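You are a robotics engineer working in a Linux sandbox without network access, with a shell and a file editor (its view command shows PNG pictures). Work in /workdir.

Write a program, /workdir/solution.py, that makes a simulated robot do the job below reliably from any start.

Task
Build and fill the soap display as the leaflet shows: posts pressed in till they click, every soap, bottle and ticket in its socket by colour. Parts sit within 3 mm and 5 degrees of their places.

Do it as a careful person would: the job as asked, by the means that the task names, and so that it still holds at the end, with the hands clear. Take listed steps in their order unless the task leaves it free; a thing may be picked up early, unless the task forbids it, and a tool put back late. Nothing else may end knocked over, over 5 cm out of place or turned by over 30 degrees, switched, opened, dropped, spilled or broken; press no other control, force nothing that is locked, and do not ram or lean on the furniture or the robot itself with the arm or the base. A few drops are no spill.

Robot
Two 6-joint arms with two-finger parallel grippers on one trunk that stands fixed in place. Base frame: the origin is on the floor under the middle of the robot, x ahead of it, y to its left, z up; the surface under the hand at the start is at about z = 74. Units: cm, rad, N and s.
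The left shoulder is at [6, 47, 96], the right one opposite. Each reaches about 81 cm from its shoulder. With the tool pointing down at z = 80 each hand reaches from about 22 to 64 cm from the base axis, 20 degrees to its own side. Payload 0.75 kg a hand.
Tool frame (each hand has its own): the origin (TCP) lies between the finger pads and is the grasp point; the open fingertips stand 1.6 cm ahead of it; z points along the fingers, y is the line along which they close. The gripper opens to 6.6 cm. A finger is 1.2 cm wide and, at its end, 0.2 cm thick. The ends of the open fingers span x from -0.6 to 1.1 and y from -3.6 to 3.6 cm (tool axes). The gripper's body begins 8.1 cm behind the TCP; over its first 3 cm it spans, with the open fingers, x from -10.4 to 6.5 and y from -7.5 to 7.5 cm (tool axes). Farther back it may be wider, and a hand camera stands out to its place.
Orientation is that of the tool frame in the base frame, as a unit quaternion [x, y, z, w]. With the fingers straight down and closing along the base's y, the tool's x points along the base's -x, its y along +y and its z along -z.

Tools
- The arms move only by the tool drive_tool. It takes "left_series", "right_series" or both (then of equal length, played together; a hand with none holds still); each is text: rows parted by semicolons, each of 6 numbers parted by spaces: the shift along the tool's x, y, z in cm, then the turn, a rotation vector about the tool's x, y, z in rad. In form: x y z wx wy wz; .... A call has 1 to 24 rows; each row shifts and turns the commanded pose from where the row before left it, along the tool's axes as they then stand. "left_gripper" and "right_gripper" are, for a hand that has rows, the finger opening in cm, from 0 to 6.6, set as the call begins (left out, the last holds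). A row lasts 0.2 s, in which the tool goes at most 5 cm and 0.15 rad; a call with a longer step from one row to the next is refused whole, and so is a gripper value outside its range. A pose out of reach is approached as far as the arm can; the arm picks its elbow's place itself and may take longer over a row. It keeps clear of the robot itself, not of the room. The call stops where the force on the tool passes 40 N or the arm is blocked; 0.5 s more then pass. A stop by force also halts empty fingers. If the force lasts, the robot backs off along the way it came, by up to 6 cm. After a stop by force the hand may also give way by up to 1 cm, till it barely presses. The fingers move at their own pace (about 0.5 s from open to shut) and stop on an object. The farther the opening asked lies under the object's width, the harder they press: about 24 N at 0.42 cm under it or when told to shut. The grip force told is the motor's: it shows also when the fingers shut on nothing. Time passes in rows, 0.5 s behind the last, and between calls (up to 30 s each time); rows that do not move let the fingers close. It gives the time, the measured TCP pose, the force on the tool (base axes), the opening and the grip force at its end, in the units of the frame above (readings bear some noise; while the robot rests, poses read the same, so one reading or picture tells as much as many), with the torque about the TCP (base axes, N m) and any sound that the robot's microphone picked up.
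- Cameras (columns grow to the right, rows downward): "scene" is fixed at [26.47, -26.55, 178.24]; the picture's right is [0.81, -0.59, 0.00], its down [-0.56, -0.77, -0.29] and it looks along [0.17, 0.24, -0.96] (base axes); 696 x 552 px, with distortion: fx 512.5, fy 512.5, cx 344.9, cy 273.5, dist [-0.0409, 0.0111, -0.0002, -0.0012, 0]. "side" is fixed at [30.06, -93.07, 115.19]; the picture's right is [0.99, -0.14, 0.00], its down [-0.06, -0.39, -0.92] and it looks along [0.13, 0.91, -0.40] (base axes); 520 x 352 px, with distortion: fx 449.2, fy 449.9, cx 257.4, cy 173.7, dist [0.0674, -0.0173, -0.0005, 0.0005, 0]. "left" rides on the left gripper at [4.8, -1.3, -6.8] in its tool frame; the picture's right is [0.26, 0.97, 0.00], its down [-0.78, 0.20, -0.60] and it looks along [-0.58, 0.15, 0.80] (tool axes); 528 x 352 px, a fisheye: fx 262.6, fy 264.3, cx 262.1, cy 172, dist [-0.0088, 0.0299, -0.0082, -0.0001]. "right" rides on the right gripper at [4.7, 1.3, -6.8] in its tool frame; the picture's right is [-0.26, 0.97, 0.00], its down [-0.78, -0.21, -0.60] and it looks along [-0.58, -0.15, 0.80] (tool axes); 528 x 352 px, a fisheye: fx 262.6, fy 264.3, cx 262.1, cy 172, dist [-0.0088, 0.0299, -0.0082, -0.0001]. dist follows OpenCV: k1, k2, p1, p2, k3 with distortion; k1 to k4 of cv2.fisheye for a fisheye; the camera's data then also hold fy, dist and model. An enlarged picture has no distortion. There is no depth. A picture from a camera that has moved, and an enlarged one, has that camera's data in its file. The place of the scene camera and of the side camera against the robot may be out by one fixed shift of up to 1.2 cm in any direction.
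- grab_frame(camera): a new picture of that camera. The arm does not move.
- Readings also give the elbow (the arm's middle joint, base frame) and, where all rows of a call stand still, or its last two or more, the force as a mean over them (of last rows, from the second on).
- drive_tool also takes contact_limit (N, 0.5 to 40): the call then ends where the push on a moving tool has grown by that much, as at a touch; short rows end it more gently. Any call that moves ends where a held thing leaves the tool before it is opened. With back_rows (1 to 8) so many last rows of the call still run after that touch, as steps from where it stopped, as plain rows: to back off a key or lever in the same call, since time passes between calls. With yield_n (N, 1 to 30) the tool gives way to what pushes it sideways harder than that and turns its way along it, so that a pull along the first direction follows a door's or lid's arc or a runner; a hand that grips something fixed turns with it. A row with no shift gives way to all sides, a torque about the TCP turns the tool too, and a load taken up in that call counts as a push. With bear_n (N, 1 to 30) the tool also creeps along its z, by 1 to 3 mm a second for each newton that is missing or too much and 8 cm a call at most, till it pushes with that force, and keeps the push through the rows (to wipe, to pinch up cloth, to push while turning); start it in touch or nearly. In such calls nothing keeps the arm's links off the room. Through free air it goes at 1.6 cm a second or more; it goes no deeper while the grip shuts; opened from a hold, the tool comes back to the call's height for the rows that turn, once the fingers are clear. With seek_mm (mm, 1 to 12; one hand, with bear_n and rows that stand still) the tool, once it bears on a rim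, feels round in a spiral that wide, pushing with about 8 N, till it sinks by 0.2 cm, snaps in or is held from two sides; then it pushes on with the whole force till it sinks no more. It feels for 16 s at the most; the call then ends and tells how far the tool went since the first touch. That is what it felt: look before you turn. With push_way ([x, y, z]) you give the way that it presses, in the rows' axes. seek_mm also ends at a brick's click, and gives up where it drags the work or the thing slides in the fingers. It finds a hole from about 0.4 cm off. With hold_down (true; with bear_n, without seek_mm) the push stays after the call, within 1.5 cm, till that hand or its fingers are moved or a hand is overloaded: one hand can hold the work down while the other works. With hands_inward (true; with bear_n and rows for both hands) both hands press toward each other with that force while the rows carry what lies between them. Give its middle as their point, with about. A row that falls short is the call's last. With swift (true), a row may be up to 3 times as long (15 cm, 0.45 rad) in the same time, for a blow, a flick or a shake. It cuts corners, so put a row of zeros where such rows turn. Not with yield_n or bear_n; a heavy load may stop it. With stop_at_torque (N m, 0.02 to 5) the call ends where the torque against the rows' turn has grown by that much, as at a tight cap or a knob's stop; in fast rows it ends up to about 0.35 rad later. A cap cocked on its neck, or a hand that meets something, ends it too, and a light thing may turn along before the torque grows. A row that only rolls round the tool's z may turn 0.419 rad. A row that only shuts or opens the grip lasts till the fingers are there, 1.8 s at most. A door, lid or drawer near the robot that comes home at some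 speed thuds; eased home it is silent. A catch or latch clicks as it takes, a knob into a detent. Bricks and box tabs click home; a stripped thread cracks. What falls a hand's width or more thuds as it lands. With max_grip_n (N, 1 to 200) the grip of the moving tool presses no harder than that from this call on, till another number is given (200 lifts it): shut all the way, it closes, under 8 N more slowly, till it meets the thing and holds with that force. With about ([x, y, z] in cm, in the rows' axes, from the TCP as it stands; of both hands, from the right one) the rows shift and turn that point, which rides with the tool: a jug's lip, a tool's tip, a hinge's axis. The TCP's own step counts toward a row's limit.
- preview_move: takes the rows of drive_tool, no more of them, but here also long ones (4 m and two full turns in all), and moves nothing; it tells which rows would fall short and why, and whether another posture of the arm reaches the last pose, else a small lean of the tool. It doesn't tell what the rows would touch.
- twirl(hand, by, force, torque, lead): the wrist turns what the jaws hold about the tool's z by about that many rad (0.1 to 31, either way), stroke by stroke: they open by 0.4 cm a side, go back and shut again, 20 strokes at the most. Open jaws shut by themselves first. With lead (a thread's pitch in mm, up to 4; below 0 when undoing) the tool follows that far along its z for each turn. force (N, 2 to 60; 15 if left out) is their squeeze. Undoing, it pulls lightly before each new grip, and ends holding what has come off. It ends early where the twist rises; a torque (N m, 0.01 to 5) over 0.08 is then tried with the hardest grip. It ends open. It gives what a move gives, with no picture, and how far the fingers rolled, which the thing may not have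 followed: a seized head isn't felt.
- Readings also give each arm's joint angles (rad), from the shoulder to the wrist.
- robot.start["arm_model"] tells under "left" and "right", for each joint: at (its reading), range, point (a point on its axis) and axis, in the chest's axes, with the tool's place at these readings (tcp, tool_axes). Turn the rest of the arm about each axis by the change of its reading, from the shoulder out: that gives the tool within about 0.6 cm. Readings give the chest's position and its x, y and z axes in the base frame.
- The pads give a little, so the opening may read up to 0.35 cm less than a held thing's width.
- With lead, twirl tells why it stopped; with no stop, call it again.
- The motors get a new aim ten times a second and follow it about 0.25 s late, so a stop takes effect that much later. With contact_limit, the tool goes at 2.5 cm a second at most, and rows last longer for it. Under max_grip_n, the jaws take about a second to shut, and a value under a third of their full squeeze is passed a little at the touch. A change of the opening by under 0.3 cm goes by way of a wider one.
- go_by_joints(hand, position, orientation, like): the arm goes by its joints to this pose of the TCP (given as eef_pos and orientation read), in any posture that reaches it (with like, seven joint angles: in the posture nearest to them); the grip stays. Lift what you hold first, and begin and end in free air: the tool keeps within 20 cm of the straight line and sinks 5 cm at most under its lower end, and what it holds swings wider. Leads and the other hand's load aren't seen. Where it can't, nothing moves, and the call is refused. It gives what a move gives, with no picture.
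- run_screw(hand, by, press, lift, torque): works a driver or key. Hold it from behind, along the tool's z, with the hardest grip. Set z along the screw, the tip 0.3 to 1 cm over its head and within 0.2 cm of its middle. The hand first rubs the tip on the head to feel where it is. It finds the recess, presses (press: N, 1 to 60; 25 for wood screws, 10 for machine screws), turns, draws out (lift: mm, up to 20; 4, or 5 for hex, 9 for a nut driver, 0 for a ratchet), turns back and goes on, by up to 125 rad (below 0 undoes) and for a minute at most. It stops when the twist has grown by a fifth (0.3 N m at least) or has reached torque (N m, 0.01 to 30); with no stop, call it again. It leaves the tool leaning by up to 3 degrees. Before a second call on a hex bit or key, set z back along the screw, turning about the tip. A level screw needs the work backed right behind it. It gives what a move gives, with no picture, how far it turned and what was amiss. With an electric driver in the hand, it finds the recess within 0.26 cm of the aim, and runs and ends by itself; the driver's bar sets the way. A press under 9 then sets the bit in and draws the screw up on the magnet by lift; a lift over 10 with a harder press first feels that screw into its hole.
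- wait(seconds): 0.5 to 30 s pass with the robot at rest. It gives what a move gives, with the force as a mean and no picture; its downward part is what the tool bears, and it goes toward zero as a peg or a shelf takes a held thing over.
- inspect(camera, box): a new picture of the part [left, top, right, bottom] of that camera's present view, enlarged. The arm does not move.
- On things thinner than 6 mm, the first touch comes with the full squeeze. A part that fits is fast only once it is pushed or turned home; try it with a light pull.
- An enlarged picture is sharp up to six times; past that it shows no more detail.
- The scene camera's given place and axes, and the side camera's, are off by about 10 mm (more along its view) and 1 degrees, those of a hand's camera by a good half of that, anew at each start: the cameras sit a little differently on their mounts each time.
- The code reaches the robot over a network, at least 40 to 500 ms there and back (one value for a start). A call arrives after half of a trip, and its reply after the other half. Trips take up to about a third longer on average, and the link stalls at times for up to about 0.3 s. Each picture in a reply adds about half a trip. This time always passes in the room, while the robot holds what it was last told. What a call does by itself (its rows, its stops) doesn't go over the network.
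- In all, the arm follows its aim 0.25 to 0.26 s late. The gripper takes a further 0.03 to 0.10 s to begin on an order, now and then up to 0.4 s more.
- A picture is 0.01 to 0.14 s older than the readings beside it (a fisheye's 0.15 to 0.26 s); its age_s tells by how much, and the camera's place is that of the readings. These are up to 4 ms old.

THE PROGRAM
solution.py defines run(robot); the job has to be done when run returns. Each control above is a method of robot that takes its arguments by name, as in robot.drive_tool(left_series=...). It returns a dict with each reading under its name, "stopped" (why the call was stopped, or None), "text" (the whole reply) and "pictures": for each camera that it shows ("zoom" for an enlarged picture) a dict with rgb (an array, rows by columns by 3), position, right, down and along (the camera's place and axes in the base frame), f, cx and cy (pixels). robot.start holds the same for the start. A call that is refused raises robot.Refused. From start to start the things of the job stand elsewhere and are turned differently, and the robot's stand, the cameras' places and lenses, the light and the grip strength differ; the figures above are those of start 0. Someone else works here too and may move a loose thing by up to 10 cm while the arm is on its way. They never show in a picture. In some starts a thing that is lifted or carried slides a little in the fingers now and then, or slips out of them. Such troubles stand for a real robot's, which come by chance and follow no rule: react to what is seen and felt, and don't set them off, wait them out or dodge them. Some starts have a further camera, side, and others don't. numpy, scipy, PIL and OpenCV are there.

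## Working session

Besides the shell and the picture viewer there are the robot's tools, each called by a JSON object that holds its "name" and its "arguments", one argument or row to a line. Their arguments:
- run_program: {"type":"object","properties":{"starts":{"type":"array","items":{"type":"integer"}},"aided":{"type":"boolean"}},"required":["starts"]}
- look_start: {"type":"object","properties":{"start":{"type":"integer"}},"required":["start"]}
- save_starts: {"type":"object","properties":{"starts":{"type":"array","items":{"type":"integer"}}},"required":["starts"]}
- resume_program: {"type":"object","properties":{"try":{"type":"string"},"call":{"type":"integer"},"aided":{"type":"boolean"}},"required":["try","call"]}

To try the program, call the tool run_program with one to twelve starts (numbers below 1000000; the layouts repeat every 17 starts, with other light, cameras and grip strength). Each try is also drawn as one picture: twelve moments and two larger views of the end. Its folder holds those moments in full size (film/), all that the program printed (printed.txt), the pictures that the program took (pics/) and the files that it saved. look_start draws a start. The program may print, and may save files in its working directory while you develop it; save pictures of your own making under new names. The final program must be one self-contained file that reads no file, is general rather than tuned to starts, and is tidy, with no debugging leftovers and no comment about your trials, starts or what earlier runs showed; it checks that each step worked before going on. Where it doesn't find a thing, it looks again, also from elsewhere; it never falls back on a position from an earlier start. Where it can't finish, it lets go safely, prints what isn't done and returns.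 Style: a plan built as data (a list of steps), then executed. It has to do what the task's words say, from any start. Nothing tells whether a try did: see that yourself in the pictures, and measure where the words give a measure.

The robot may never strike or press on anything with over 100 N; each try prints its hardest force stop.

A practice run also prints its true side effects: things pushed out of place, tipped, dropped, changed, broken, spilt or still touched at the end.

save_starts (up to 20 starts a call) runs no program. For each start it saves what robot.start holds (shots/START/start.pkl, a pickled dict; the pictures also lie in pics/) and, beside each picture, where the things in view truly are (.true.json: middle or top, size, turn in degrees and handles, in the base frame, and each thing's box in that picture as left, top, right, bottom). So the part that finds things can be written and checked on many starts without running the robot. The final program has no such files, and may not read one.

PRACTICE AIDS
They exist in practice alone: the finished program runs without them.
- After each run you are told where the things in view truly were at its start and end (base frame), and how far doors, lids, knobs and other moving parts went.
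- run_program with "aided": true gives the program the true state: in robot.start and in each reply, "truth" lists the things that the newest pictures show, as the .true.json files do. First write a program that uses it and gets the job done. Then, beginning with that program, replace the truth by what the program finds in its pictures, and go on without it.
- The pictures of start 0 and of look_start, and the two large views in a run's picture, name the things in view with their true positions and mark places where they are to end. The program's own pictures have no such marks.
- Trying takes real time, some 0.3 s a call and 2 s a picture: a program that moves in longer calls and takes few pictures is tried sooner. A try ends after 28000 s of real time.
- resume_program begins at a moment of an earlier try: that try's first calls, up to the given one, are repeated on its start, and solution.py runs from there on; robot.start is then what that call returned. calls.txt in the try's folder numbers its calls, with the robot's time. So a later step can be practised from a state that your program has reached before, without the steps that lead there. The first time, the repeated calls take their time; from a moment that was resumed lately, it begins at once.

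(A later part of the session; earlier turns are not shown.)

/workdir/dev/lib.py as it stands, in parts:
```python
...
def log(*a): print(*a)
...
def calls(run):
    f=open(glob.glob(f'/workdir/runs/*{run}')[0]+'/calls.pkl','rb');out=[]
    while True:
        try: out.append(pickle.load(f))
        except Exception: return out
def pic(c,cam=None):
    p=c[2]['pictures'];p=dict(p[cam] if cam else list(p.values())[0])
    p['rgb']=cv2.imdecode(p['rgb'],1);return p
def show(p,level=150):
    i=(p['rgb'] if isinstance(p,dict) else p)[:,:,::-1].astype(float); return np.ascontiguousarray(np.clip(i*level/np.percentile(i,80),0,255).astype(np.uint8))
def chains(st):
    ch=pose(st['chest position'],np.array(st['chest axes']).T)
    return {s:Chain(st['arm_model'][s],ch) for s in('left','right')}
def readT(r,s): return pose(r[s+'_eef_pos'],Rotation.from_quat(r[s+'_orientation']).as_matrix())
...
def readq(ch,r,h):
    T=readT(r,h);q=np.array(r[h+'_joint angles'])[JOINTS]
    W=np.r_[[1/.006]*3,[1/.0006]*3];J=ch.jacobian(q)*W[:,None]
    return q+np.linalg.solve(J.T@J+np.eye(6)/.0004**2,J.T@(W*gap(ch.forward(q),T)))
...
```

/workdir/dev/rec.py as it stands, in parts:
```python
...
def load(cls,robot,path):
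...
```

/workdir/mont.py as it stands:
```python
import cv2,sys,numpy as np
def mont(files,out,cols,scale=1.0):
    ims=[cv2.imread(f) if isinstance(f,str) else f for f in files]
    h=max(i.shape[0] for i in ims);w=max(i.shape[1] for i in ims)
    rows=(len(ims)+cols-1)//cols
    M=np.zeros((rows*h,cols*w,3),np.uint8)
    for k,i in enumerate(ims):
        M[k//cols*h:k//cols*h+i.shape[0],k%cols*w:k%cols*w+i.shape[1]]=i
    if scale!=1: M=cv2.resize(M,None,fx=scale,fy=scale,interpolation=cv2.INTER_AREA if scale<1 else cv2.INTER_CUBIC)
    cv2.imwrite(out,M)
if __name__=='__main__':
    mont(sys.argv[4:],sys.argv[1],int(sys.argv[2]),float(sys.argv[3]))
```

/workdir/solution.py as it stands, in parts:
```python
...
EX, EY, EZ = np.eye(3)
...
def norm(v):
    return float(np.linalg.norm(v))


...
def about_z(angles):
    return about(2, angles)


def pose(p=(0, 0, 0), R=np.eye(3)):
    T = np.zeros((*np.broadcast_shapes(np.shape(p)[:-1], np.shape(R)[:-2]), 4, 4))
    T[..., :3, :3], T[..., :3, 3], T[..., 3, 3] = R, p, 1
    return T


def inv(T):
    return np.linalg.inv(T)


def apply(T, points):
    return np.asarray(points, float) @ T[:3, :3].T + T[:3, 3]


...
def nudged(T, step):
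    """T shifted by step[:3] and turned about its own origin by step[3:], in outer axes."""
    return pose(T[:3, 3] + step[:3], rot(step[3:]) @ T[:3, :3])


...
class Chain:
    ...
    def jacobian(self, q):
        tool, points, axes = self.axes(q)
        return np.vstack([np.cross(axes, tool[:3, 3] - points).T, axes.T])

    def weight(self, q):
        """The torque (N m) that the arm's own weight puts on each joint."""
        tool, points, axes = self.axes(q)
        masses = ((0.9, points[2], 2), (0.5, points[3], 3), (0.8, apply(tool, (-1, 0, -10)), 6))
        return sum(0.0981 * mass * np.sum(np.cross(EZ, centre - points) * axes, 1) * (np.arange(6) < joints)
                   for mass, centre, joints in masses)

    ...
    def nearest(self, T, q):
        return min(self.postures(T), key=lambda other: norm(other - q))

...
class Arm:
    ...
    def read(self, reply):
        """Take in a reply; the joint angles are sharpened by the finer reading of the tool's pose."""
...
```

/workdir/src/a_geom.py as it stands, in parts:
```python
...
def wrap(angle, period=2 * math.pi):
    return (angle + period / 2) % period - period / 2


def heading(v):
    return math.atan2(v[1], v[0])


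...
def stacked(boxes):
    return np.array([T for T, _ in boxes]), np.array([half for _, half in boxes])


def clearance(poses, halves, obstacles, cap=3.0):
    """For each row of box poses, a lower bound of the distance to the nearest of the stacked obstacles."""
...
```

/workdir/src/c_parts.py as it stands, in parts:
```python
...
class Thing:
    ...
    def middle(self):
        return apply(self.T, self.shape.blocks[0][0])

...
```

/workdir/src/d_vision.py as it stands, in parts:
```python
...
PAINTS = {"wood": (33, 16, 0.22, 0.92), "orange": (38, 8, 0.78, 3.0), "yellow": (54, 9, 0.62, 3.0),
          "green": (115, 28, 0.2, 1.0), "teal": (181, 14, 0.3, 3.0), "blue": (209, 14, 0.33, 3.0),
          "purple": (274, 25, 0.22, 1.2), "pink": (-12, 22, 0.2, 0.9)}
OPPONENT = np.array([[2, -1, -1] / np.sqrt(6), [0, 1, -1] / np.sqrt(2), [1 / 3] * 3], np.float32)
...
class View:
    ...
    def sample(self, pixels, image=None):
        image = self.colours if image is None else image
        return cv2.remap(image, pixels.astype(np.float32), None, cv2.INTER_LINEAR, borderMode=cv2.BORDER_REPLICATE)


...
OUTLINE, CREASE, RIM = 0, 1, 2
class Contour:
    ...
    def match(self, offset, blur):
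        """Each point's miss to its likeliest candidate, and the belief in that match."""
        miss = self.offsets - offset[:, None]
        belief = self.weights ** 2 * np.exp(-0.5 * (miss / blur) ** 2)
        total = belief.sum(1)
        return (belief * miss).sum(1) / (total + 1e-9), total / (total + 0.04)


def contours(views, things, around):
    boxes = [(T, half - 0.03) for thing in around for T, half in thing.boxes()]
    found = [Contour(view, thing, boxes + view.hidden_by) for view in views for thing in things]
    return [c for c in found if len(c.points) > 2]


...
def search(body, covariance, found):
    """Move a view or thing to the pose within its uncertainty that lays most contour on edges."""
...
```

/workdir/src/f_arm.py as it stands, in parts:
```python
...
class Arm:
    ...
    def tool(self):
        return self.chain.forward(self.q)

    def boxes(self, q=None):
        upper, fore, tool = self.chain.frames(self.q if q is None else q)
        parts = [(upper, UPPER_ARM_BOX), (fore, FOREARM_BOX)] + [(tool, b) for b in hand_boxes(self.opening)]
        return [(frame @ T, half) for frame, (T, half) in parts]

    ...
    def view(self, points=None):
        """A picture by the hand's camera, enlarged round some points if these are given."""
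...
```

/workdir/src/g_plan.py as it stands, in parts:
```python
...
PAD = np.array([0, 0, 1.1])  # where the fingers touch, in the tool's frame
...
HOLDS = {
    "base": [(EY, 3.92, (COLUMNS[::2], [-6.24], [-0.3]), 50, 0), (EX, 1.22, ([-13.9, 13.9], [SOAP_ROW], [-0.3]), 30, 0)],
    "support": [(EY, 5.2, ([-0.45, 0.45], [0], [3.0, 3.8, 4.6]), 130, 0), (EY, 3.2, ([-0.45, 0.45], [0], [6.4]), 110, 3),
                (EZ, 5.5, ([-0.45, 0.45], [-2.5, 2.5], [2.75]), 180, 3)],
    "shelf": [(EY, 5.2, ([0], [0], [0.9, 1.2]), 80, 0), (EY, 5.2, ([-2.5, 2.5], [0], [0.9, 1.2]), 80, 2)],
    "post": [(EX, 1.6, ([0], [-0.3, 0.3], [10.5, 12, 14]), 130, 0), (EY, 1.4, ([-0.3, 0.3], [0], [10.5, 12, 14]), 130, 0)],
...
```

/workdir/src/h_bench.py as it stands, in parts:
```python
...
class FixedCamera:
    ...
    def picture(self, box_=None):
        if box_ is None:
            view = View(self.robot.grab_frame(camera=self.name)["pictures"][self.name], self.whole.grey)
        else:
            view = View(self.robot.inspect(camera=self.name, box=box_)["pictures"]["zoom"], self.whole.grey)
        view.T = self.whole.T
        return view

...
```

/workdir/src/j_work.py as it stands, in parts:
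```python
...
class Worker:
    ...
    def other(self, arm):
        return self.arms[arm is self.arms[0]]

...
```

View /workdir/v/a.png

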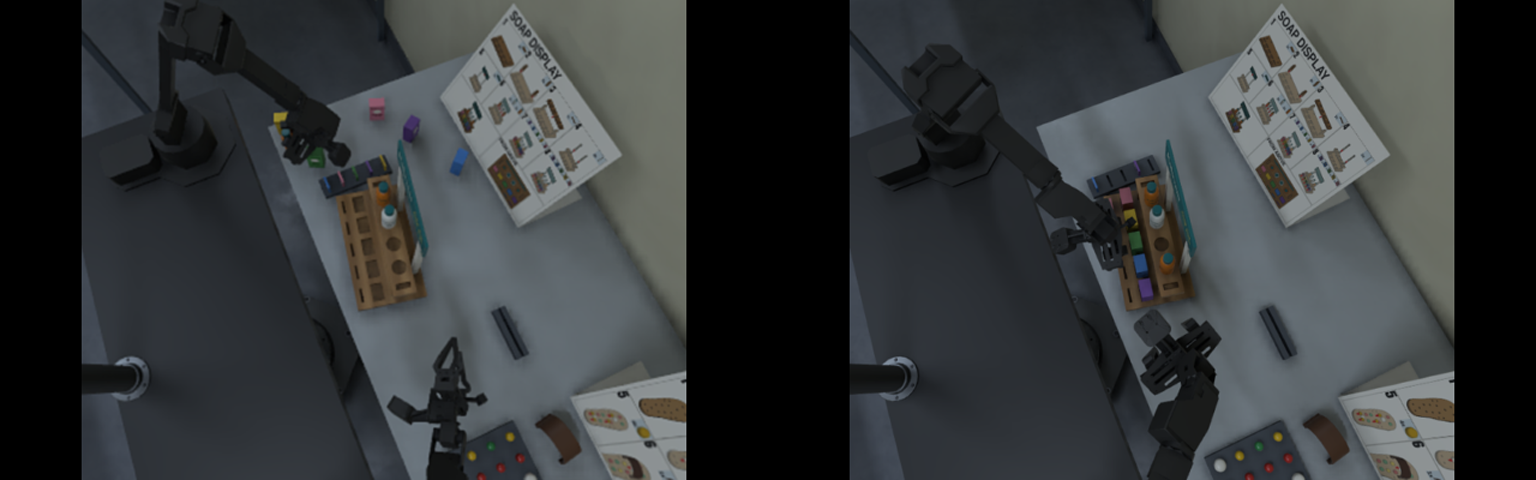

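```bash
cd /workdir
cat > /tmp/t.py <<'E'
exec(open('/workdir/dev/lib.py').read())
for run in ['015_start177','015_start170','015_start186']:
  C=calls(run);ch=chains(C[0][2])
  for h in ('left','right'):
    c=ch[h];aim=readT(C[0][2],h);D=[]
    for n,k,r in C[1:]:
        if n=='go_by_joints' and k['hand']==h: aim=pose(k['position'],Rotation.from_quat(k['orientation']).as_matrix())
        elif n=='drive_tool' and h+'_series' in k:
            for row in k[h+'_series'].split(';'):
                v=np.array(row.split(),float);aim=aim@nudged(np.eye(4),v)
        else: continue
        q=readq(c,r,h);qc=c.nearest(aim,q)
        J=c.jacobian(q);tau=-(J[:3].T@np.array(r[h+'_ft_force'])/100+J[3:].T@np.array(r[h+'_torque']))
        if abs(q[4])>.5: D.append(np.r_[(qc-q)*1000,tau,c.weight(q)])
    D=np.array(D);out=[]
    for j in range(6):
        A=np.c_[D[:,6+j],D[:,12+j],np.ones(len(D))];x=np.linalg.lstsq(A,D[:,j],rcond=None)[0]
        out.append('%5.1f %5.1f %5.1f (%.1f|%.2f)'%(*x,np.std(A@x-D[:,j]),D[:,6+j].std()))
    print(run[-3:],h[0],len(D),' | '.join(out))
C=calls('015_start177');last=None
for i,(n,k,r) in enumerate(C):
    t={x['name']:x for x in r.get('truth') or []}
    if i>378 and 'display base' in t and 'header board' in t:
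        B=t['display base'];B=pose(np.array(B['centre'])+1.1*EZ,about_z(np.radians(B['yaw'])));e=apply(inv(B),t['header board']['centre']).round(1)
        if last is None or norm(e-last)>.12: print(i,e);last=e
E
python3 /tmp/t.py; for d in runs/014*; do echo $d $(stat -c %y $d/solution.py | cut -c12-19) $(stat -c %y $d/log.txt | cut -c12-19) $(grep saved $d/log.txt); done
```

```text
177 l 367   6.3   0.0   1.5 (6.4|0.80) |   4.2  -1.4  -5.2 (7.0|2.02) |   3.4  -2.3  -0.3 (4.5|1.85) |   8.1 -12.2   0.1 (4.4|0.41) |   1.7  -7.0  -0.8 (4.7|1.10) |  43.7 -11.3   0.5 (4.6|0.09)
177 r 140   0.3   0.0  -0.4 (2.9|0.74) |   4.5  -0.7 -12.3 (7.7|1.63) |   2.9  -2.1  -0.4 (4.5|1.71) |   2.1 -13.2   0.2 (3.5|0.28) |   0.9  -8.3  -1.2 (4.4|1.34) |  42.8  28.8   0.1 (4.3|0.08)
170 l 25   0.9   0.0  -0.2 (4.2|1.06) |   5.1   2.1 -32.4 (9.7|0.88) |   3.4  -4.9   9.9 (4.0|2.14) |   5.3 -13.9  -1.1 (4.6|0.29) |  -1.0  -5.3  -1.5 (3.6|1.75) |  42.1 -127.9  -1.4 (3.8|0.11)
170 r 141   0.4   0.0  -0.3 (3.1|0.99) |   4.6  -2.1  -2.4 (8.1|1.77) |   3.6  -3.6   4.1 (4.6|1.70) |   6.7  -9.6   0.4 (4.0|0.39) |   0.2  -7.4  -0.7 (4.8|1.42) |  49.2  23.3  -0.6 (4.0|0.10)
186 l 26   1.4   0.0  -0.4 (4.3|1.19) |   6.8   1.9 -26.0 (6.0|1.07) |   3.4  -4.6   9.8 (3.7|2.05) |   3.4  -6.8   1.3 (5.4|0.33) |   0.3  -9.7   0.2 (3.2|1.60) |  54.4  40.1   0.8 (5.7|0.08)
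186 r 74   0.7   0.0  -0.8 (4.2|0.63) |   4.6  -1.6  -3.2 (7.3|1.42) |   3.5  -2.7   1.1 (4.2|1.70) |   4.0  -8.2   0.1 (3.9|0.29) |   1.1  -9.4  -1.0 (4.2|1.15) |  42.2  65.9   0.2 (5.2|0.10)
379 [ 0.2  6.5 25.6]
381 [-0.2  6.7 24.4]
382 [-0.4  6.7 22.9]
383 [-0.3  6.6 22.8]
397 [-0.8  6.6 22.8]
398 [-1.   6.6 22.8]
runs/014_start170 15:25:51 15:28:46 [78 106] saved cal
runs/014_start171 15:25:23 15:28:10 [79 106] saved cal
runs/014_start172 15:25:46 15:28:54 [77 124] saved cal
runs/014_start173 15:25:50 15:28:43 [76 107] saved cal
runs/014_start174 15:24:55 15:28:04 [77 118] saved cal
runs/014_start177 15:24:55 15:28:07 [80 131] saved cal
runs/014_start179 15:25:18 15:28:06 [75 106] saved cal
runs/014_start181 15:24:54 15:27:59 [78 127] saved cal
runs/014_start182 15:25:22 15:28:05 [78 105] saved cal
runs/014_start183 15:24:55 15:28:05 [79 117] saved cal
runs/014_start185 15:25:55 15:29:05 [80 132] saved cal
runs/014_start186 15:25:20 15:28:20 [77 125] saved cal
```

```bash
cd /workdir
cat > /tmp/t.py <<'E'
exec(open('/workdir/dev/lib.py').read())
import re
D=[]
for run in ['015_start177','015_start170','015_start186']:
  C=calls(run);ch=chains(C[0][2])
  L=open(glob.glob('runs/'+run)[0]+'/log.txt').read().split('\n');pk={};kind=None
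  for l in L:
    m=re.search(r'=== carry \w+ (\w+) .*pad \[(.*?)\]',l)
    if m: kind=m[1];pad=float(m[2].split()[2])
    m=re.match(r'\[(\d+) .*peck to (\S+) \[(.*?)\]',l)
    if m: pk[int(m[1])]=(kind,pad,float(m[2]),np.array(m[3].split(),float))
  for h in ('left','right'):
    c=ch[h];aim=readT(C[0][2],h);prev=None
    for i,(n,k,r) in enumerate(C):
        if n=='go_by_joints' and k['hand']==h: aim=pose(k['position'],Rotation.from_quat(k['orientation']).as_matrix())
        elif n=='drive_tool' and h+'_series' in k:
            for row in k[h+'_series'].split(';'):
                v=np.array(row.split(),float);aim=aim@nudged(np.eye(4),v)
        else: continue
        if i not in pk: continue
        q=readq(c,r,h);qc=c.nearest(aim,q);F=np.array(r[h+'_ft_force']);M=np.array(r[h+'_torque'])
        cur=(qc-q,F,M)
        if pk[i][2]<0 and F[2]-prev[1][2]>4:
            J=c.jacobian(q);dF=F-prev[1];dM=M-prev[2]
            tau=-(J[:3].T@(dF*[0,0,1])/100)
            print(run[-3:],i,pk[i][0][:4],'dF',dF.round(0),'dM',dM.round(2),'dq',((cur[0]-prev[0])*1000).round(0),'tau',tau.round(2))
            D.append(np.r_[(cur[0]-prev[0])*1000,tau])
        prev=cur
D=np.array(D)
print([(D[:,j]@D[:,6+j])/(D[:,6+j]@D[:,6+j]+1e-9) for j in range(6)])
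E
python3 /tmp/t.py
```

```text
177 180 shel dF [-4.  4. 11.] dM [ 0.22  0.32 -0.09] dq [ -0.  14.  11.  -6. -17.  -4.] tau [-0.    6.23  3.36 -0.36  0.19  0.  ]
177 182 shel dF [-0.  0.  9.] dM [ 0.08  0.48 -0.13] dq [-2. 17.  4. -1. -9. -4.] tau [-0.    5.29  2.86 -0.3   0.17 -0.  ]
177 184 shel dF [ 2. -1.  9.] dM [ 0.12  0.53 -0.15] dq [  0.  16.   6.  -4. -15.  -1.] tau [-0.    5.23  2.82 -0.3   0.16  0.  ]
177 189 shel dF [ 4. -3. 10.] dM [ 0.3   0.42 -0.14] dq [ -1.  11.   8.  -4. -11.  -0.] tau [-0.    5.91  3.2  -0.34  0.2  -0.  ]
177 282 post dF [-1.  1. 14.] dM [ 0.39 -0.24  0.24] dq [  5.  23.  14.  26. -13.   7.] tau [-0.    5.85  3.93  1.55 -0.97  0.  ]
177 316 post dF [-8.  7. 15.] dM [ 0.13  0.2  -0.21] dq [ -3.  17.   2.  13. -23.   1.] tau [-0.    6.    3.59  1.62 -1.89 -0.  ]
177 454 bott dF [-1. -2.  4.] dM [-0.03  0.16 -0.11] dq [ 0. 12. -1.  6.  7.  2.] tau [-0.    2.15  1.17  0.55 -0.46 -0.  ]
177 479 bott dF [-2. -1.  5.] dM [ 0.14 -0.15  0.01] dq [-1. 17. -1. 12. -3.  3.] tau [-0.    2.8   1.58  0.68 -0.26 -0.  ]
177 503 bott dF [-3.  5.  7.] dM [ 0.28  0.1  -0.01] dq [ -1.   9.  15.  14. -12.  13.] tau [-0.    3.8   2.1   0.75  0.   -0.  ]
177 505 bott dF [-6. 15.  6.] dM [0.18 0.03 0.07] dq [ 0. 19. -0.  9. -1.  4.] tau [-0.    3.1   1.72  0.61 -0.   -0.  ]
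177 507 bott dF [ 1. -1.  7.] dM [0.19 0.07 0.  ] dq [-0. 13.  9. 13. -0.  3.] tau [-0.    3.83  2.13  0.76 -0.   -0.  ]
177 512 bott dF [ 3. -5.  6.] dM [0.2  0.05 0.04] dq [-0. 16.  1. 16. -2. -4.] tau [-0.    3.51  1.94  0.83 -0.13 -0.  ]
177 514 bott dF [-2.  3.  8.] dM [0.16 0.14 0.06] dq [-1. 16.  3. 12. -6.  4.] tau [-0.    4.24  2.34  1.   -0.16 -0.  ]
177 516 bott dF [ 2. -6.  6.] dM [0.21 0.13 0.01] dq [-0. 13.  9. 11. -4.  5.] tau [-0.    3.62  2.    0.85 -0.13  0.  ]
177 544 soap dF [-8.  7. 14.] dM [ 0.3   0.28 -0.08] dq [ -6.  14.  -2. -11. -17.  10.] tau [-0.    5.67  3.32  0.61 -1.3   0.  ]
177 570 soap dF [-5.  5. 10.] dM [0.24 0.37 0.04] dq [ -0.  12.  -0. -11.  -5.  14.] tau [-0.    4.52  2.67  0.59 -0.68 -0.  ]
177 592 soap dF [-3.  0. 11.] dM [0.58 0.33 0.18] dq [  0.  16.   5.  -4. -18.   5.] tau [-0.    5.16  2.99  0.41  0.31  0.  ]
177 617 soap dF [-2.  4.  6.] dM [0.16 0.21 0.01] dq [ -0.  12.   2.  -4. -10.  12.] tau [-0.    3.26  1.86  0.45  0.02 -0.  ]
177 644 soap dF [-3.  5.  9.] dM [0.21 0.17 0.04] dq [ -1.  10.   3.   1. -11.   4.] tau [-0.    4.8   2.65  0.63  0.13  0.  ]
177 665 tick dF [-1.  2.  6.] dM [0.02 0.12 0.08] dq [ -1.   9.   1.  -3. -10.   3.] tau [-0.    2.39  1.34  0.07  0.14 -0.  ]
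177 689 tick dF [-4.  5. 11.] dM [-0.1   0.12 -0.04] dq [ 1.  4. -0. -3. -3.  2.] tau [-0.    4.7   2.58  0.2   0.23 -0.  ]
177 147 supp dF [-1.  1.  5.] dM [ 0.06 -0.02 -0.03] dq [-4. 13.  5. -6. -9. -1.] tau [-0.    2.71  1.48 -0.49 -0.51 -0.  ]
177 359 post dF [-8. -9. 10.] dM [-0.17  0.27  0.25] dq [ -5.  15.  -1.   9. -16.   6.] tau [-0.    5.57  3.15  1.27 -0.69 -0.  ]
170 107 supp dF [-1. -1.  5.] dM [-0.02  0.12  0.06] dq [ 1. 12.  5. -5. -7. -8.] tau [-0.    3.16  1.8  -0.57 -0.24  0.  ]
170 181 post dF [-4. -2.  6.] dM [-0.1   0.13  0.3 ] dq [-1. 18. -3.  9. -9.  5.] tau [-0.    3.75  2.08  0.87 -0.27  0.  ]
170 206 post dF [-5. -2.  6.] dM [-0.17  0.08  0.  ] dq [ 0. 15. -0.  5. 18.  2.] tau [-0.    3.46  1.75  0.58  1.14 -0.  ]
170 230 head dF [-7. -3. 10.] dM [-0.2   0.15  0.05] dq [  4.  37.  -0. -15.   9.   1.] tau [-0.    5.66  3.45 -1.25  0.52 -0.  ]
170 233 head dF [-9. -4.  8.] dM [-0.59  0.12  0.08] dq [  3.  38.  -6. -12.   9.   5.] tau [-0.    4.93  3.01 -1.1   0.44 -0.  ]
170 237 head dF [-4.  0.  6.] dM [ 0.   -0.18  0.12] dq [ -8.  24.   2. -19.  12.   7.] tau [-0.    3.21  1.93 -0.76  0.24  0.  ]
170 240 head dF [-5. -1.  6.] dM [-0.32 -0.14  0.05] dq [ -5.  31.  -7. -12.  16.   6.] tau [-0.    3.45  2.08 -0.81  0.26  0.  ]
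186 94 supp dF [-5. -5.  6.] dM [-0.27 -0.04 -0.11] dq [ 0.  8. -0. -0. -4.  0.] tau [-0.    3.95  2.21 -0.68 -0.52  0.  ]
186 118 supp dF [-2. -2.  5.] dM [-0.27  0.15 -0.08] dq [ 3.  7. -4. -2. -6.  0.] tau [-0.    2.4   1.14 -0.53 -0.76  0.  ]
186 144 shel dF [-0. -1.  6.] dM [-0.03  0.1   0.  ] dq [  0.   7.   9.  -4. -10.  -1.] tau [-0.    3.19  1.74 -0.2   0.09 -0.  ]
[np.float64(0.0), np.float64(3.5817311137824), np.float64(1.1367143493044376), np.float64(10.488025192147681), np.float64(11.33194200583768), np.float64(1.357969685624791e-06)]
```

```bash
cd /workdir && cat > /tmp/t.py <<'E'
exec(open('/workdir/dev/lib.py').read())
C=calls('015_start177')
ims=[]
for i in (708,709,424,451,500,501,669,670):
    p=pic(C[i]);cv2.imwrite('/tmp/p%d.png'%i,show(p));print(i,C[i][0],p['rgb'].shape)
E
python3 /tmp/t.py; python3 mont.py v/a.png 4 0.8 runs/015_start177/fit/0709* /tmp/p424.png /tmp/p451.png /tmp/p500.png /tmp/p501.png runs/015_start177/fit/0670*
```

```text
708 grab_frame (352, 528, 3)
709 inspect (528, 528, 3)
424 inspect (528, 528, 3)
451 inspect (528, 528, 3)
500 grab_frame (352, 528, 3)
501 inspect (528, 528, 3)
669 grab_frame (352, 528, 3)
670 inspect (528, 528, 3)
```

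View /workdir/v/a.png

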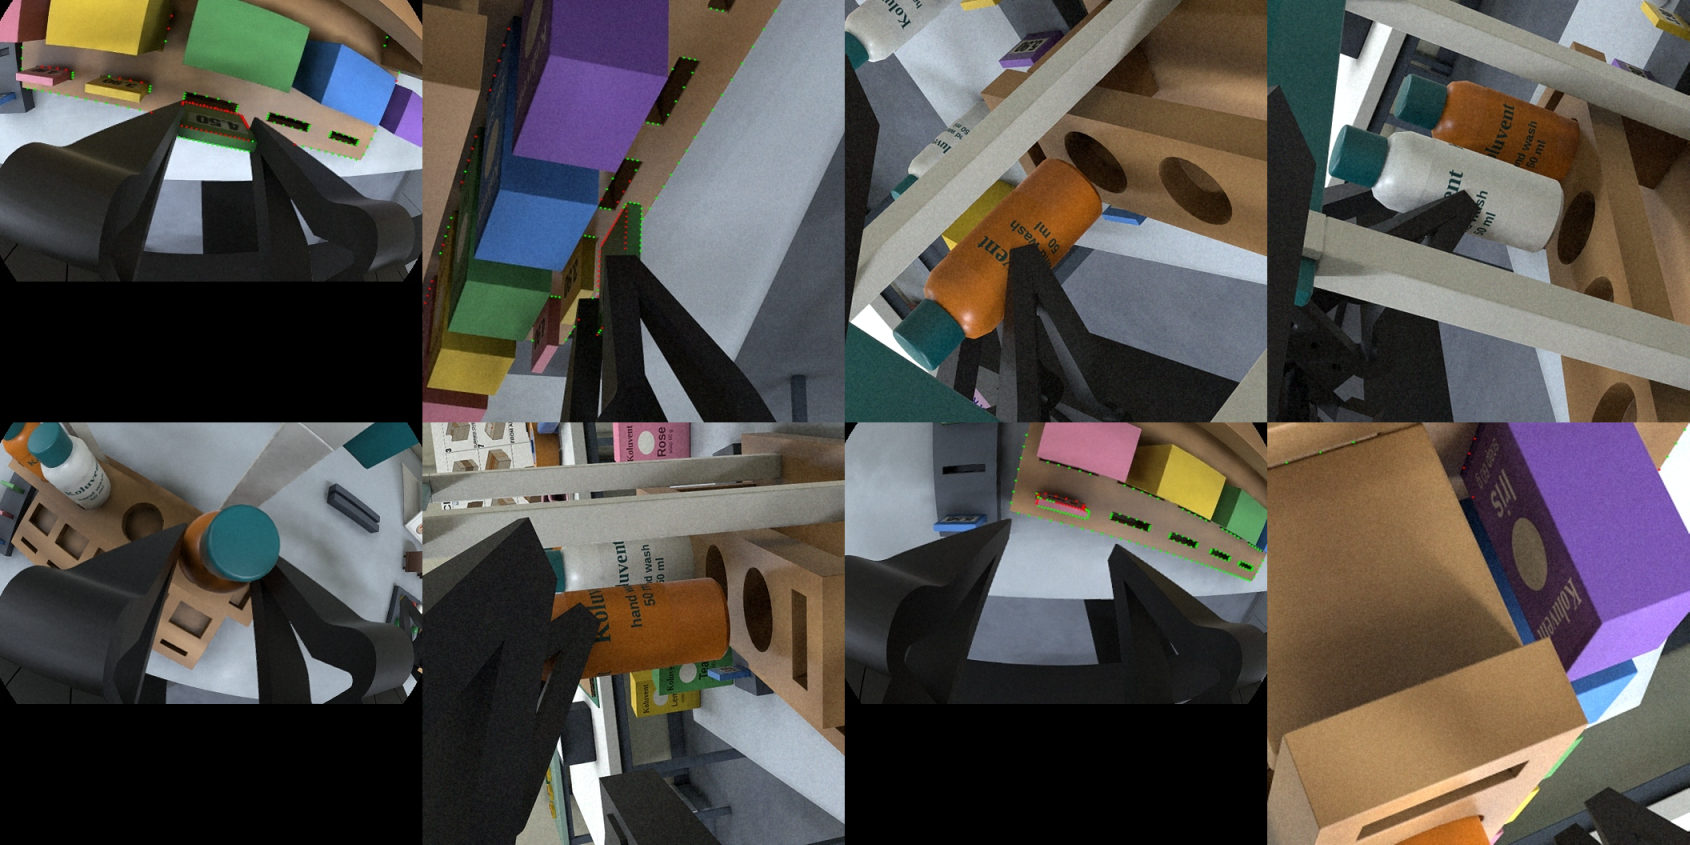

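```bash
cd /workdir && cat >> dev/lib.py <<'E'
class Pics:
    """a robot that hands out the pictures taken just before call n"""
    def __init__(s,C,n):
        s.P={};i=n
        while C[i][0] in('grab_frame','inspect'): s.P[C[i][1]['camera']]=C[i];i-=1
    def grab_frame(s,camera,box=None): return {'pictures':{camera:pic(s.P[camera]),'zoom':pic(s.P[camera])}}
    inspect=grab_frame
def at_state(run,n,C=None):
    w=load(Job,None,glob.glob(f'/workdir/runs/*{run}')[0]+f'/state_{n}.pkl');r=Pics(C or calls(run),n)
    for o in (*w.arms,w.bench.scene): o.robot=r
    V={}
    for a in w.arms:
        if a.side in r.P: V[a.side]=a.view();V[a.side].hidden_by+=w.other(a).boxes()
    if 'scene' in r.P: V['scene']=w.bench.scene.picture();V['scene'].hidden_by=w.arms[0].boxes()+w.arms[1].boxes()
    return w,V
def states(run): return sorted(int(f.split('_')[-1][:-4]) for f in glob.glob(f'/workdir/runs/*{run}/state_[0-9]*.pkl'))
E
cat > /tmp/t.py <<'E'
exec(open('/workdir/dev/lib.py').read())
from collections import defaultdict
for run in ['015_start177','015_start170','015_start186']:
  C=calls(run);S=defaultdict(list)
  for n in states(run):
    w,V=at_state(run,n,C)
    for cam,v in V.items():
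        for c in contours([v],[t for t in w.bench.things if t.kind in HOLDS],w.bench.things):
            if norm(c.thing.middle()-v.T[:3,3])/v.f[0]>.09: continue
            k=c.sort!=RIM
            if not k.any(): continue
            col=v.sample((c.pixels-3*c.normals)[k][:,None])[:,0];a,b,l=(np.log(col)@OPPONENT.T).T
            for p,x in zip(c.paints[k],np.c_[np.degrees(np.arctan2(b,a)),np.hypot(a,b),l]): S[p,cam].append(x)
  print(run,[a.lens.grey for a in w.arms],w.bench.scene.whole.grey)
  for (p,cam),X in sorted(S.items()):
    X=np.array(X)
    if len(X)<60: continue
    if p in PAINTS: X[:,0]=PAINTS[p][0]+wrap(X[:,0]-PAINTS[p][0],360)
    Q=np.percentile(X,[7,25,50,75,93],axis=0).T
    print('  %-7s %-5s %5d'%(p,cam,len(X)),Q[0].round(0),Q[1].round(2),Q[2].round(1),PAINTS.get(p,''))
E
python3 /tmp/t.py
```

```text
015_start177 [array([112., 118., 120.]), array([134., 140., 141.])] [106. 110. 115.]
  blue    left    554 [206. 209. 211. 212. 215.] [0.3  0.49 0.57 0.63 0.69] [-1.1 -0.8 -0.4 -0.2 -0.1] (209, 14, 0.33, 3.0)
  blue    right   631 [191. 208. 211. 213. 225.] [0.09 0.4  0.51 0.6  0.7 ] [-1.6 -1.3 -1.  -0.6 -0.4] (209, 14, 0.33, 3.0)
  blue    scene   155 [207. 208. 209. 210. 212.] [0.44 0.51 0.57 0.62 0.65] [-1.3 -0.8 -0.6 -0.4 -0.3] (209, 14, 0.33, 3.0)
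  green   left    738 [ 95. 111. 117. 120. 124.] [0.22 0.34 0.38 0.43 0.46] [-1.4 -1.  -0.7 -0.4 -0.2] (115, 28, 0.2, 1.0)
  green   right   495 [ 60. 101. 113. 119. 128.] [0.2  0.32 0.38 0.46 0.52] [-1.9 -1.6 -1.2 -0.8 -0.6] (115, 28, 0.2, 1.0)
  green   scene   417 [101. 109. 112. 113. 115.] [0.32 0.35 0.38 0.45 0.48] [-1.6 -1.2 -0.5 -0.4 -0.4] (115, 28, 0.2, 1.0)
  orange  left    116 [24. 34. 37. 39. 39.] [0.18 0.74 0.98 1.09 1.14] [-0.9 -0.8 -0.6 -0.4 -0.3] (38, 8, 0.78, 3.0)
  orange  right    72 [27. 33. 35. 37. 40.] [0.47 0.64 0.85 0.97 1.07] [-1.4 -1.3 -1.2 -1.1 -0.8] (38, 8, 0.78, 3.0)
  orange  scene   141 [30. 33. 35. 37. 38.] [0.7  0.79 0.91 0.99 1.1 ] [-0.8 -0.7 -0.7 -0.6 -0.5] (38, 8, 0.78, 3.0)
  pink    left    673 [-20. -18. -16. -13.  15.] [0.28 0.33 0.36 0.38 0.54] [-1.1 -0.7 -0.3  0.   0.1] (-12, 22, 0.2, 0.9)
  pink    right   535 [-21. -19. -16. -10.  17.] [0.24 0.29 0.35 0.37 0.5 ] [-1.5 -1.  -0.7 -0.4 -0.2] (-12, 22, 0.2, 0.9)
  pink    scene   294 [-14. -13. -11.  -9.   4.] [0.34 0.36 0.37 0.41 0.47] [-1.2 -0.7 -0.2 -0.1  0. ] (-12, 22, 0.2, 0.9)
  purple  left    157 [214. 271. 273. 275. 279.] [0.33 0.43 0.46 0.5  0.51] [-0.9 -0.8 -0.7 -0.4 -0.1] (274, 25, 0.22, 1.2)
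  purple  right   500 [264. 270. 273. 282. 376.] [0.06 0.28 0.36 0.44 0.49] [-1.7 -1.2 -0.7 -0.5 -0.3] (274, 25, 0.22, 1.2)
  purple  scene   343 [275. 276. 278. 283. 302.] [0.32 0.38 0.39 0.42 0.47] [-1.4 -1.1 -0.4 -0.3 -0.3] (274, 25, 0.22, 1.2)
  teal    left    472 [ 35. 180. 184. 185. 187.] [0.03 0.23 0.44 0.53 0.64] [-1.  -0.8 -0.6 -0.4  0.2] (181, 14, 0.3, 3.0)
  teal    right   208 [149. 179. 183. 186. 196.] [0.04 0.2  0.37 0.48 0.61] [-1.5 -1.3 -1.  -0.6 -0.4] (181, 14, 0.3, 3.0)
  teal    scene   836 [ 35.  45. 173. 181. 182.] [0.02 0.09 0.49 0.61 0.72] [-0.9 -0.7 -0.6 -0.4 -0.2] (181, 14, 0.3, 3.0)
  white   left   1364 [ 2. 23. 30. 35. 45.] [0.02 0.04 0.06 0.09 0.28] [-1.  -0.4 -0.1  0.1  0.3] 
  white   right  1571 [ 9. 27. 33. 39. 46.] [0.03 0.05 0.07 0.1  0.32] [-1.2 -0.7 -0.4 -0.2  0.2] 
  white   scene  2438 [31. 34. 36. 39. 43.] [0.07 0.08 0.11 0.19 0.44] [-1.  -0.5 -0.1  0.   0.2] 
  wood    left   2046 [27. 32. 33. 35. 37.] [0.26 0.37 0.44 0.49 0.55] [-1.1 -0.8 -0.5 -0.3 -0.1] (33, 16, 0.22, 0.92)
  wood    right  2073 [23. 29. 32. 35. 37.] [0.14 0.29 0.39 0.47 0.55] [-1.4 -1.  -0.7 -0.5 -0.3] (33, 16, 0.22, 0.92)
  wood    scene  2294 [32. 33. 35. 36. 37.] [0.34 0.45 0.48 0.51 0.56] [-0.9 -0.7 -0.6 -0.5 -0.4] (33, 16, 0.22, 0.92)
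  yellow  left    361 [46. 50. 51. 52. 54.] [0.72 0.84 0.9  0.99 1.11] [-1.4 -0.7 -0.3 -0.1 -0.1] (54, 9, 0.62, 3.0)
  yellow  right   623 [40. 48. 50. 52. 54.] [0.23 0.56 0.69 0.96 1.12] [-1.5 -1.1 -0.8 -0.4 -0.2] (54, 9, 0.62, 3.0)
  yellow  scene   272 [50. 51. 52. 52. 52.] [0.78 0.89 0.93 1.05 1.11] [-1.1 -0.9 -0.6 -0.2 -0.1] (54, 9, 0.62, 3.0)
015_start170 [array([ 96., 102., 104.]), array([87., 94., 97.])] [ 97. 109. 121.]
  blue    left    238 [207. 208. 209. 210. 213.] [0.4  0.62 0.66 0.69 0.73] [-1.1 -0.8 -0.6 -0.3 -0.3] (209, 14, 0.33, 3.0)
  blue    right    90 [207. 208. 210. 217. 228.] [0.09 0.24 0.65 0.72 0.76] [-1.4 -1.  -0.7 -0.3  0.1] (209, 14, 0.33, 3.0)
  blue    scene   256 [205. 206. 207. 208. 209.] [0.53 0.59 0.62 0.65 0.68] [-1.3 -1.  -0.8 -0.5 -0.3] (209, 14, 0.33, 3.0)
  green   scene    74 [112. 113. 114. 115. 117.] [0.33 0.37 0.39 0.4  0.4 ] [-1.1 -0.9 -0.3 -0.3 -0.3] (115, 28, 0.2, 1.0)
  purple  right    74 [269. 273. 275. 289. 338.] [0.1  0.26 0.3  0.47 0.51] [-1.1 -0.9 -0.8 -0.4 -0.1] (274, 25, 0.22, 1.2)
  purple  scene   144 [272. 275. 276. 277. 279.] [0.37 0.39 0.4  0.41 0.42] [-1.1 -1.  -0.5 -0.2 -0.2] (274, 25, 0.22, 1.2)
  teal    left    122 [182. 183. 183. 184. 185.] [0.39 0.48 0.62 0.68 0.75] [-1.4 -1.2 -0.8 -0.7 -0.6] (181, 14, 0.3, 3.0)
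  white   left    508 [20. 30. 35. 40. 45.] [0.03 0.04 0.07 0.09 0.12] [-0.7 -0.4 -0.2 -0.1  0.2] 
  white   right   315 [-120.  -66.  -26.    2.   27.] [0.01 0.02 0.02 0.04 0.06] [-0.5 -0.1  0.1  0.2  0.3] 
  white   scene   435 [29. 35. 39. 42. 46.] [0.03 0.07 0.09 0.1  0.27] [-0.8 -0.2 -0.1  0.   0.1] 
  wood    left    896 [28. 32. 34. 36. 38.] [0.08 0.35 0.44 0.5  0.62] [-1.2 -0.8 -0.6 -0.4 -0.2] (33, 16, 0.22, 0.92)
  wood    right   505 [24. 28. 30. 33. 34.] [0.2  0.26 0.34 0.44 0.51] [-1.1 -0.8 -0.4 -0.1 -0. ] (33, 16, 0.22, 0.92)
  wood    scene   990 [32. 34. 35. 36. 37.] [0.32 0.45 0.49 0.52 0.57] [-1.  -0.8 -0.6 -0.4 -0.3] (33, 16, 0.22, 0.92)
  yellow  right    74 [42. 47. 47. 52. 52.] [0.23 0.37 0.42 0.97 1.02] [-0.8 -0.7 -0.2  0.2  0.2] (54, 9, 0.62, 3.0)
  yellow  scene   158 [50. 51. 52. 52. 52.] [0.62 0.85 0.9  0.92 0.94] [-1.  -0.7 -0.2 -0.1 -0.1] (54, 9, 0.62, 3.0)
015_start186 [array([114., 122., 127.]), array([125., 116., 107.])] [88. 92. 97.]
  white   left    150 [-150.   36.   44.   53.   65.] [0.03 0.04 0.04 0.06 0.09] [-1.  -0.9 -0.7 -0.4 -0. ] 
  white   scene    98 [33. 37. 42. 47. 51.] [0.06 0.07 0.09 0.12 0.14] [-0.8 -0.6 -0.2  0.1  0.2] 
  wood    left    519 [33. 35. 36. 38. 47.] [0.04 0.43 0.48 0.54 0.6 ] [-1.4 -1.1 -0.9 -0.8 -0.7] (33, 16, 0.22, 0.92)
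  wood    right   264 [26. 29. 31. 34. 36.] [0.28 0.33 0.4  0.48 0.54] [-1.3 -1.  -0.7 -0.3 -0.2] (33, 16, 0.22, 0.92)
  wood    scene   624 [32. 34. 35. 36. 38.] [0.39 0.44 0.46 0.51 0.58] [-1.  -0.8 -0.7 -0.5 -0.4] (33, 16, 0.22, 0.92)
  yellow  left     65 [ 48.  53. 105. 197. 215.] [0.01 0.02 0.09 0.11 1.05] [-1.2 -1.1 -0.8 -0.5 -0.5] (54, 9, 0.62, 3.0)
  yellow  scene   173 [47. 49. 51. 52. 52.] [0.18 0.73 0.83 0.92 0.97] [-1.2 -0.8 -0.6 -0.2 -0.1] (54, 9, 0.62, 3.0)
```

```bash
cd /workdir && dev/lg 015_start179 | grep -v rehearsed | cut -c1-170 | tail -n +6 | grep -v "^ " | tail -22; dev/lg 015_start186 | grep -E "===|sight" | cut -c1-150; ls runs/015_start179/fit | tail -3; python3 mont.py v/a.png 4 0.6 $(ls runs/015_start179/fit/*_s_* | tail -2) runs/015_start186/film/0[2-9]* runs/015_start186/film/1*
```

```text
[293 410] SEATED teal header pecks 4
[298 414] measure [[.45, 23.], [.6, 45.]] base [47, 4] [.132 -.12 .002] sd [.07 .05 .04]
[298 414] owners [[.03, -.07, .04], [.16, .1, .02]] [[.65, 102.], [.76, 102.]]
[298 414] verify [-.12 .15 .11 .01 . .]
[298 414] saved real 680 TRUTH header board [-.2 . .] tilt 0
[298 414] === slide right arm [-11.2 -6.2 -.3] [-3.358 -18.283 -.455]
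[304 426] sight wood base .984 61 [-.104 .116 -.006]
[308 432] shut [.1 .04 -.01] 3.92 3.92
[309 434] behind [1.03 -2.06 -.03 -.02 -. -.02] [11. 14. -7.] 3.93
[310 435] behind [.17 -.69 -.08 -.02 . -.03] [9. 14. .] 3.92
[311 437] behind [.05 -.51 -.12 -.02 .01 -.03] [8. 13. .] 3.92
[312 438] behind [-.43 -.12 -.18 -.02 .01 -.04] [8. 14. -1.] 3.93
[313 440] behind [-.89 .4 -.2 -.02 .02 -.03] [10. 13. -1.] 3.92
[314 441] behind [-.58 .78 -.18 -.01 .03 -.02] [12. 9. -1.] 3.93
[319 445] slid: to plan [.503 .028 .014] to felt [.381 .649 .] [(0.9473684210526315, 54, (0.8246445497630331, 174]
[319 445] saved real 733 TRUTH header board [-1.3 -.1 .] tilt 0
[319 445] === slide right arm [-13.9 -2.9 -.3] [-2.818 17.609 -1.64]
[323 456] sight wood base .836 143 [.077 -.039 -.001]
[329 463] shut [-.6 .05 -1.1] .0 1.22
[329 463] Traceback (most recent call last:
<run_path>.Trouble: the fingers did not close on the wood base as they should

[77 127] === carry wood support (-12.3, 2.6, 0 right arm 1.597 pad [.5 -. 3.8] dir [-.9 . -.5]
[82 145] sight wood support .886 70 [.052 .076 .004]
[100 169] === carry wood support (12.3, 2.6, 0 right arm 1.863 pad [.5 -. 4.6] dir [-.9 . -.5]
[105 179] sight wood support .84 68 [-.036 .132 .007]
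[124 205] === carry wood shelf (0, 2.6, 5.5 right arm .762 pad [. . .9] dir [-.2 . -1.]
[129 214] sight wood shelf .992 130 [-.026 -.037 .001]
[150 242] === carry white post (-8.0, 6.6, 0 right arm .815 pad [. -.3 10.5] dir [. .9 -.3]
[155 254] sight white post .051 3 [-.27 -.552 .093]
 self.sight(arm, thing
 File "solution.py", line 1639, in sight
0319_b_0.jpg
0319_b_1.jpg
0323_s_0.jpg
```

View /workdir/v/a.png

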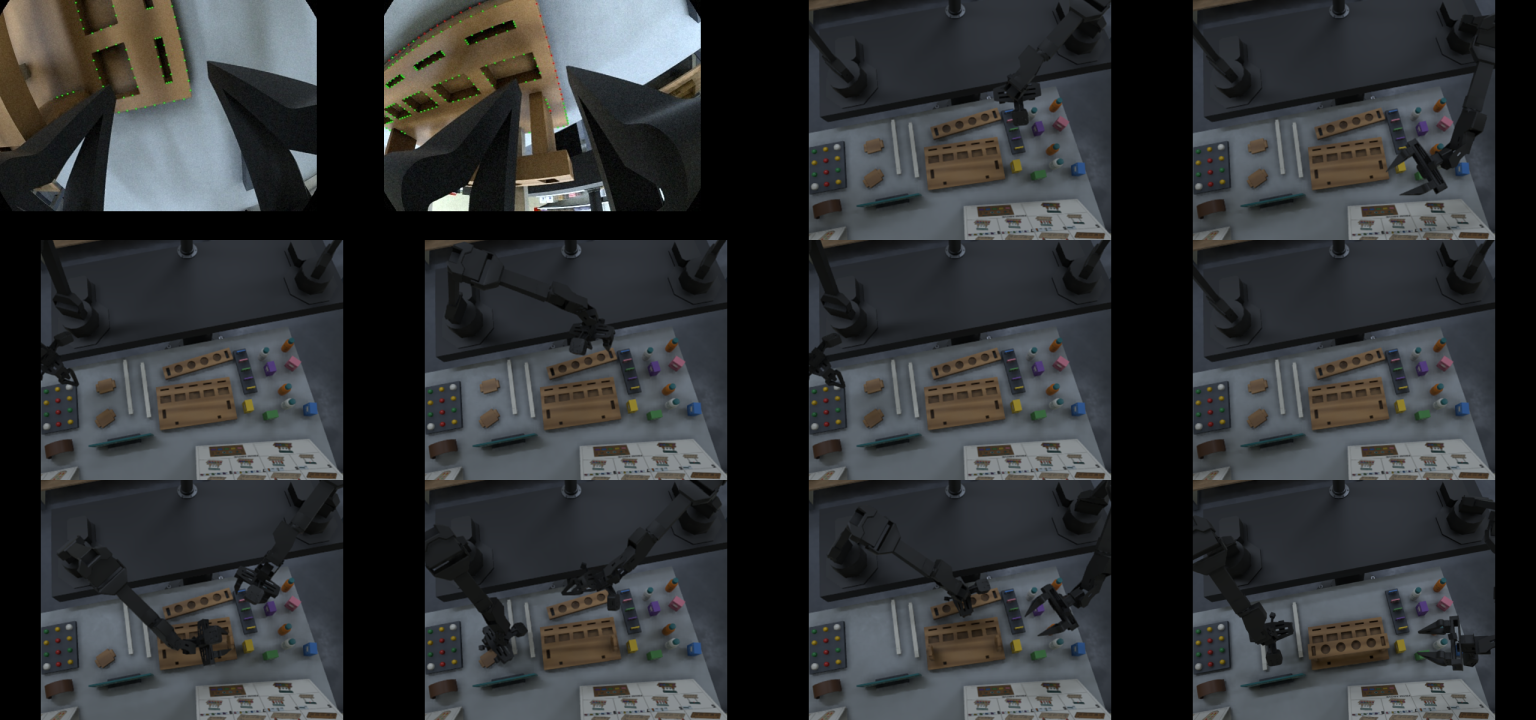

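```bash
cd /workdir && cat > /tmp/t.py <<'E'
exec(open('/workdir/dev/lib.py').read())
C=calls('015_start179');w,V=at_state('015_start179',319,C);a=w.arms[1];B=w.bench.base.T
print(B[:3,3],np.degrees(heading(B[:3,0])))
for i in range(320,330):
    if 'right_eef_pos' in C[i][2]:
        a.read(C[i][2]);T=inv(B)@a.tool();print(i,C[i][0],apply(T,PAD),T[:3,2].round(2),T[:3,0].round(2),a.force,a.opening,a.q.round(2))
        if i==327:
          for n,(P,h) in enumerate(a.boxes()):
            for t in w.bench.things:
                c=clearance(P[None],h[None],stacked(t.boxes()))
                if c<1.5: print('   ',n,t,c.round(2))
E
python3 /tmp/t.py;  dev/lg 015_start179 | grep -E "===|rehe|SEAT" | cut -c1-140
```

```text
[ 43.249 -18.119  76.243] 56.893118975747385
320 go_by_joints [-15.176 -18.963  13.498] [ 0.11 -0.28 -0.95] [-0.41 -0.89  0.21] [-1.2  0.6 -5. ] 5.62 [ 0.18  0.24  1.82 -0.19  0.8  -1.87]
321 go_by_joints [-13.896  -4.703   4.433] [-0.    0.34 -0.94] [-0.01 -0.94 -0.34] [2.  0.8 2.9] 5.62 [ 0.27  0.46  1.84  0.25  1.09 -2.44]
322 drive_tool [-13.773  -4.284   3.572] [ 0.    0.34 -0.94] [-0.   -0.94 -0.34] [ 1.6 -0.2  0.6] 2.72 [ 0.27  0.47  1.85  0.26  1.07 -2.45]
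324 drive_tool [-13.862  -3.556   1.222] [ 0.    0.34 -0.94] [ 0.   -0.94 -0.34] [-1.1  1.   0.3] 2.72 [ 0.29  0.52  1.88  0.27  1.   -2.47]
325 drive_tool [-13.767  -3.561   0.79 ] [ 0.01  0.34 -0.94] [-0.   -0.94 -0.34] [-2.  -4.1 17.4] 2.58 [ 0.29  0.52  1.89  0.29  0.97 -2.47]
326 drive_tool [-13.788  -3.547   0.783] [ 0.02  0.33 -0.94] [-0.   -0.94 -0.33] [-4.7 -4.3 14.8] 2.63 [ 0.29  0.52  1.89  0.29  0.97 -2.47]
327 drive_tool [-13.791  -3.555   0.783] [ 0.02  0.33 -0.94] [-0.   -0.94 -0.33] [-1.9 -3.2 16.9] 2.62 [ 0.29  0.52  1.89  0.29  0.97 -2.47]
    2 wood base 0.1
    3 wood base 0.6
    4 wood base 0.79
    5 wood base 0.76
    6 wood base 1.38
    7 wood base 1.35
328 drive_tool [-13.775  -3.554   0.784] [ 0.02  0.33 -0.94] [-0.01 -0.94 -0.33] [-1.8 -4.1 18.3] 2.6 [ 0.29  0.52  1.89  0.29  0.97 -2.47]
329 drive_tool [-13.578  -3.51    0.823] [ 0.02  0.33 -0.94] [-0.   -0.94 -0.33] [-0.9 -2.2 15.5] 0.0 [ 0.29  0.52  1.89  0.29  0.96 -2.47]
[75 108] rehearsed [46.265 .051] 81.012 1 [] 9.98 9.96
[75 108] === slide right arm [-13.9 -2.9 -.3] [-2.951 -4.011 -.313]
[93 139] rehearsed [45.916 .287] 82.095 0 [] 5.75 5.726
[93 139] === carry wood support (-12.3, 2.6, 0 right arm .433 pad [-.5 . 3.] dir [.9 . -.5]
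[112 167] SEATED wood support pecks 1
[118 171] === carry wood support (12.3, 2.6, 0 right arm 3.606 pad [-.5 . 3.8] dir [.9 . -.5]
[134 195] SEATED wood support pecks 1
[140 199] === carry wood shelf (0, 2.6, 5.5 right arm 1.578 pad [. . 1.2] dir [.3 -. -.9]
[179 250] SEATED wood shelf pecks 10
[184 255] rehearsed [38.439 1.061] 113.425 1 [] 7.298 63.67
[184 255] rehearsed [40.837 .594] 101.952 1 [] 7.582 21.8
[184 255] rehearsed [45.797 .216] 81.921 0 [] 8.54 14.31
[184 255] rehearsed [43.733 3.335] 96.496 1 [] 10.25 24.293
[184 255] === carry white post (-8.0, 6.6, 0 right arm 4.609 pad [. .3 10.5] dir [-. -.9 -.5]
[217 303] SEATED white post pecks 9
[223 307] === carry white post None right arm 8.828 pad [. .3 10.5] dir [. -.8 .6]
[242 341] === carry white post (8.0, 6.6, 0 left arm 2.738 pad [. .3 14.] dir [-. -.9 -.5]
[262 370] SEATED white post pecks 1
[268 374] === carry teal header (0, 6.6, 19.3 right arm .359 pad [. . 4.8] dir [.6 -. -.8]
[293 410] SEATED teal header pecks 4
[298 414] rehearsed [38.623 1.496] -111.883 4 [] 38.736 41.463
[298 414] === slide right arm [-11.2 -6.2 -.3] [-3.358 -18.283 -.455]
[319 445] rehearsed [42.775 .069] -119.364 3 [] 32.139 32.526
[319 445] === slide right arm [-13.9 -2.9 -.3] [-2.818 17.609 -1.64]
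```

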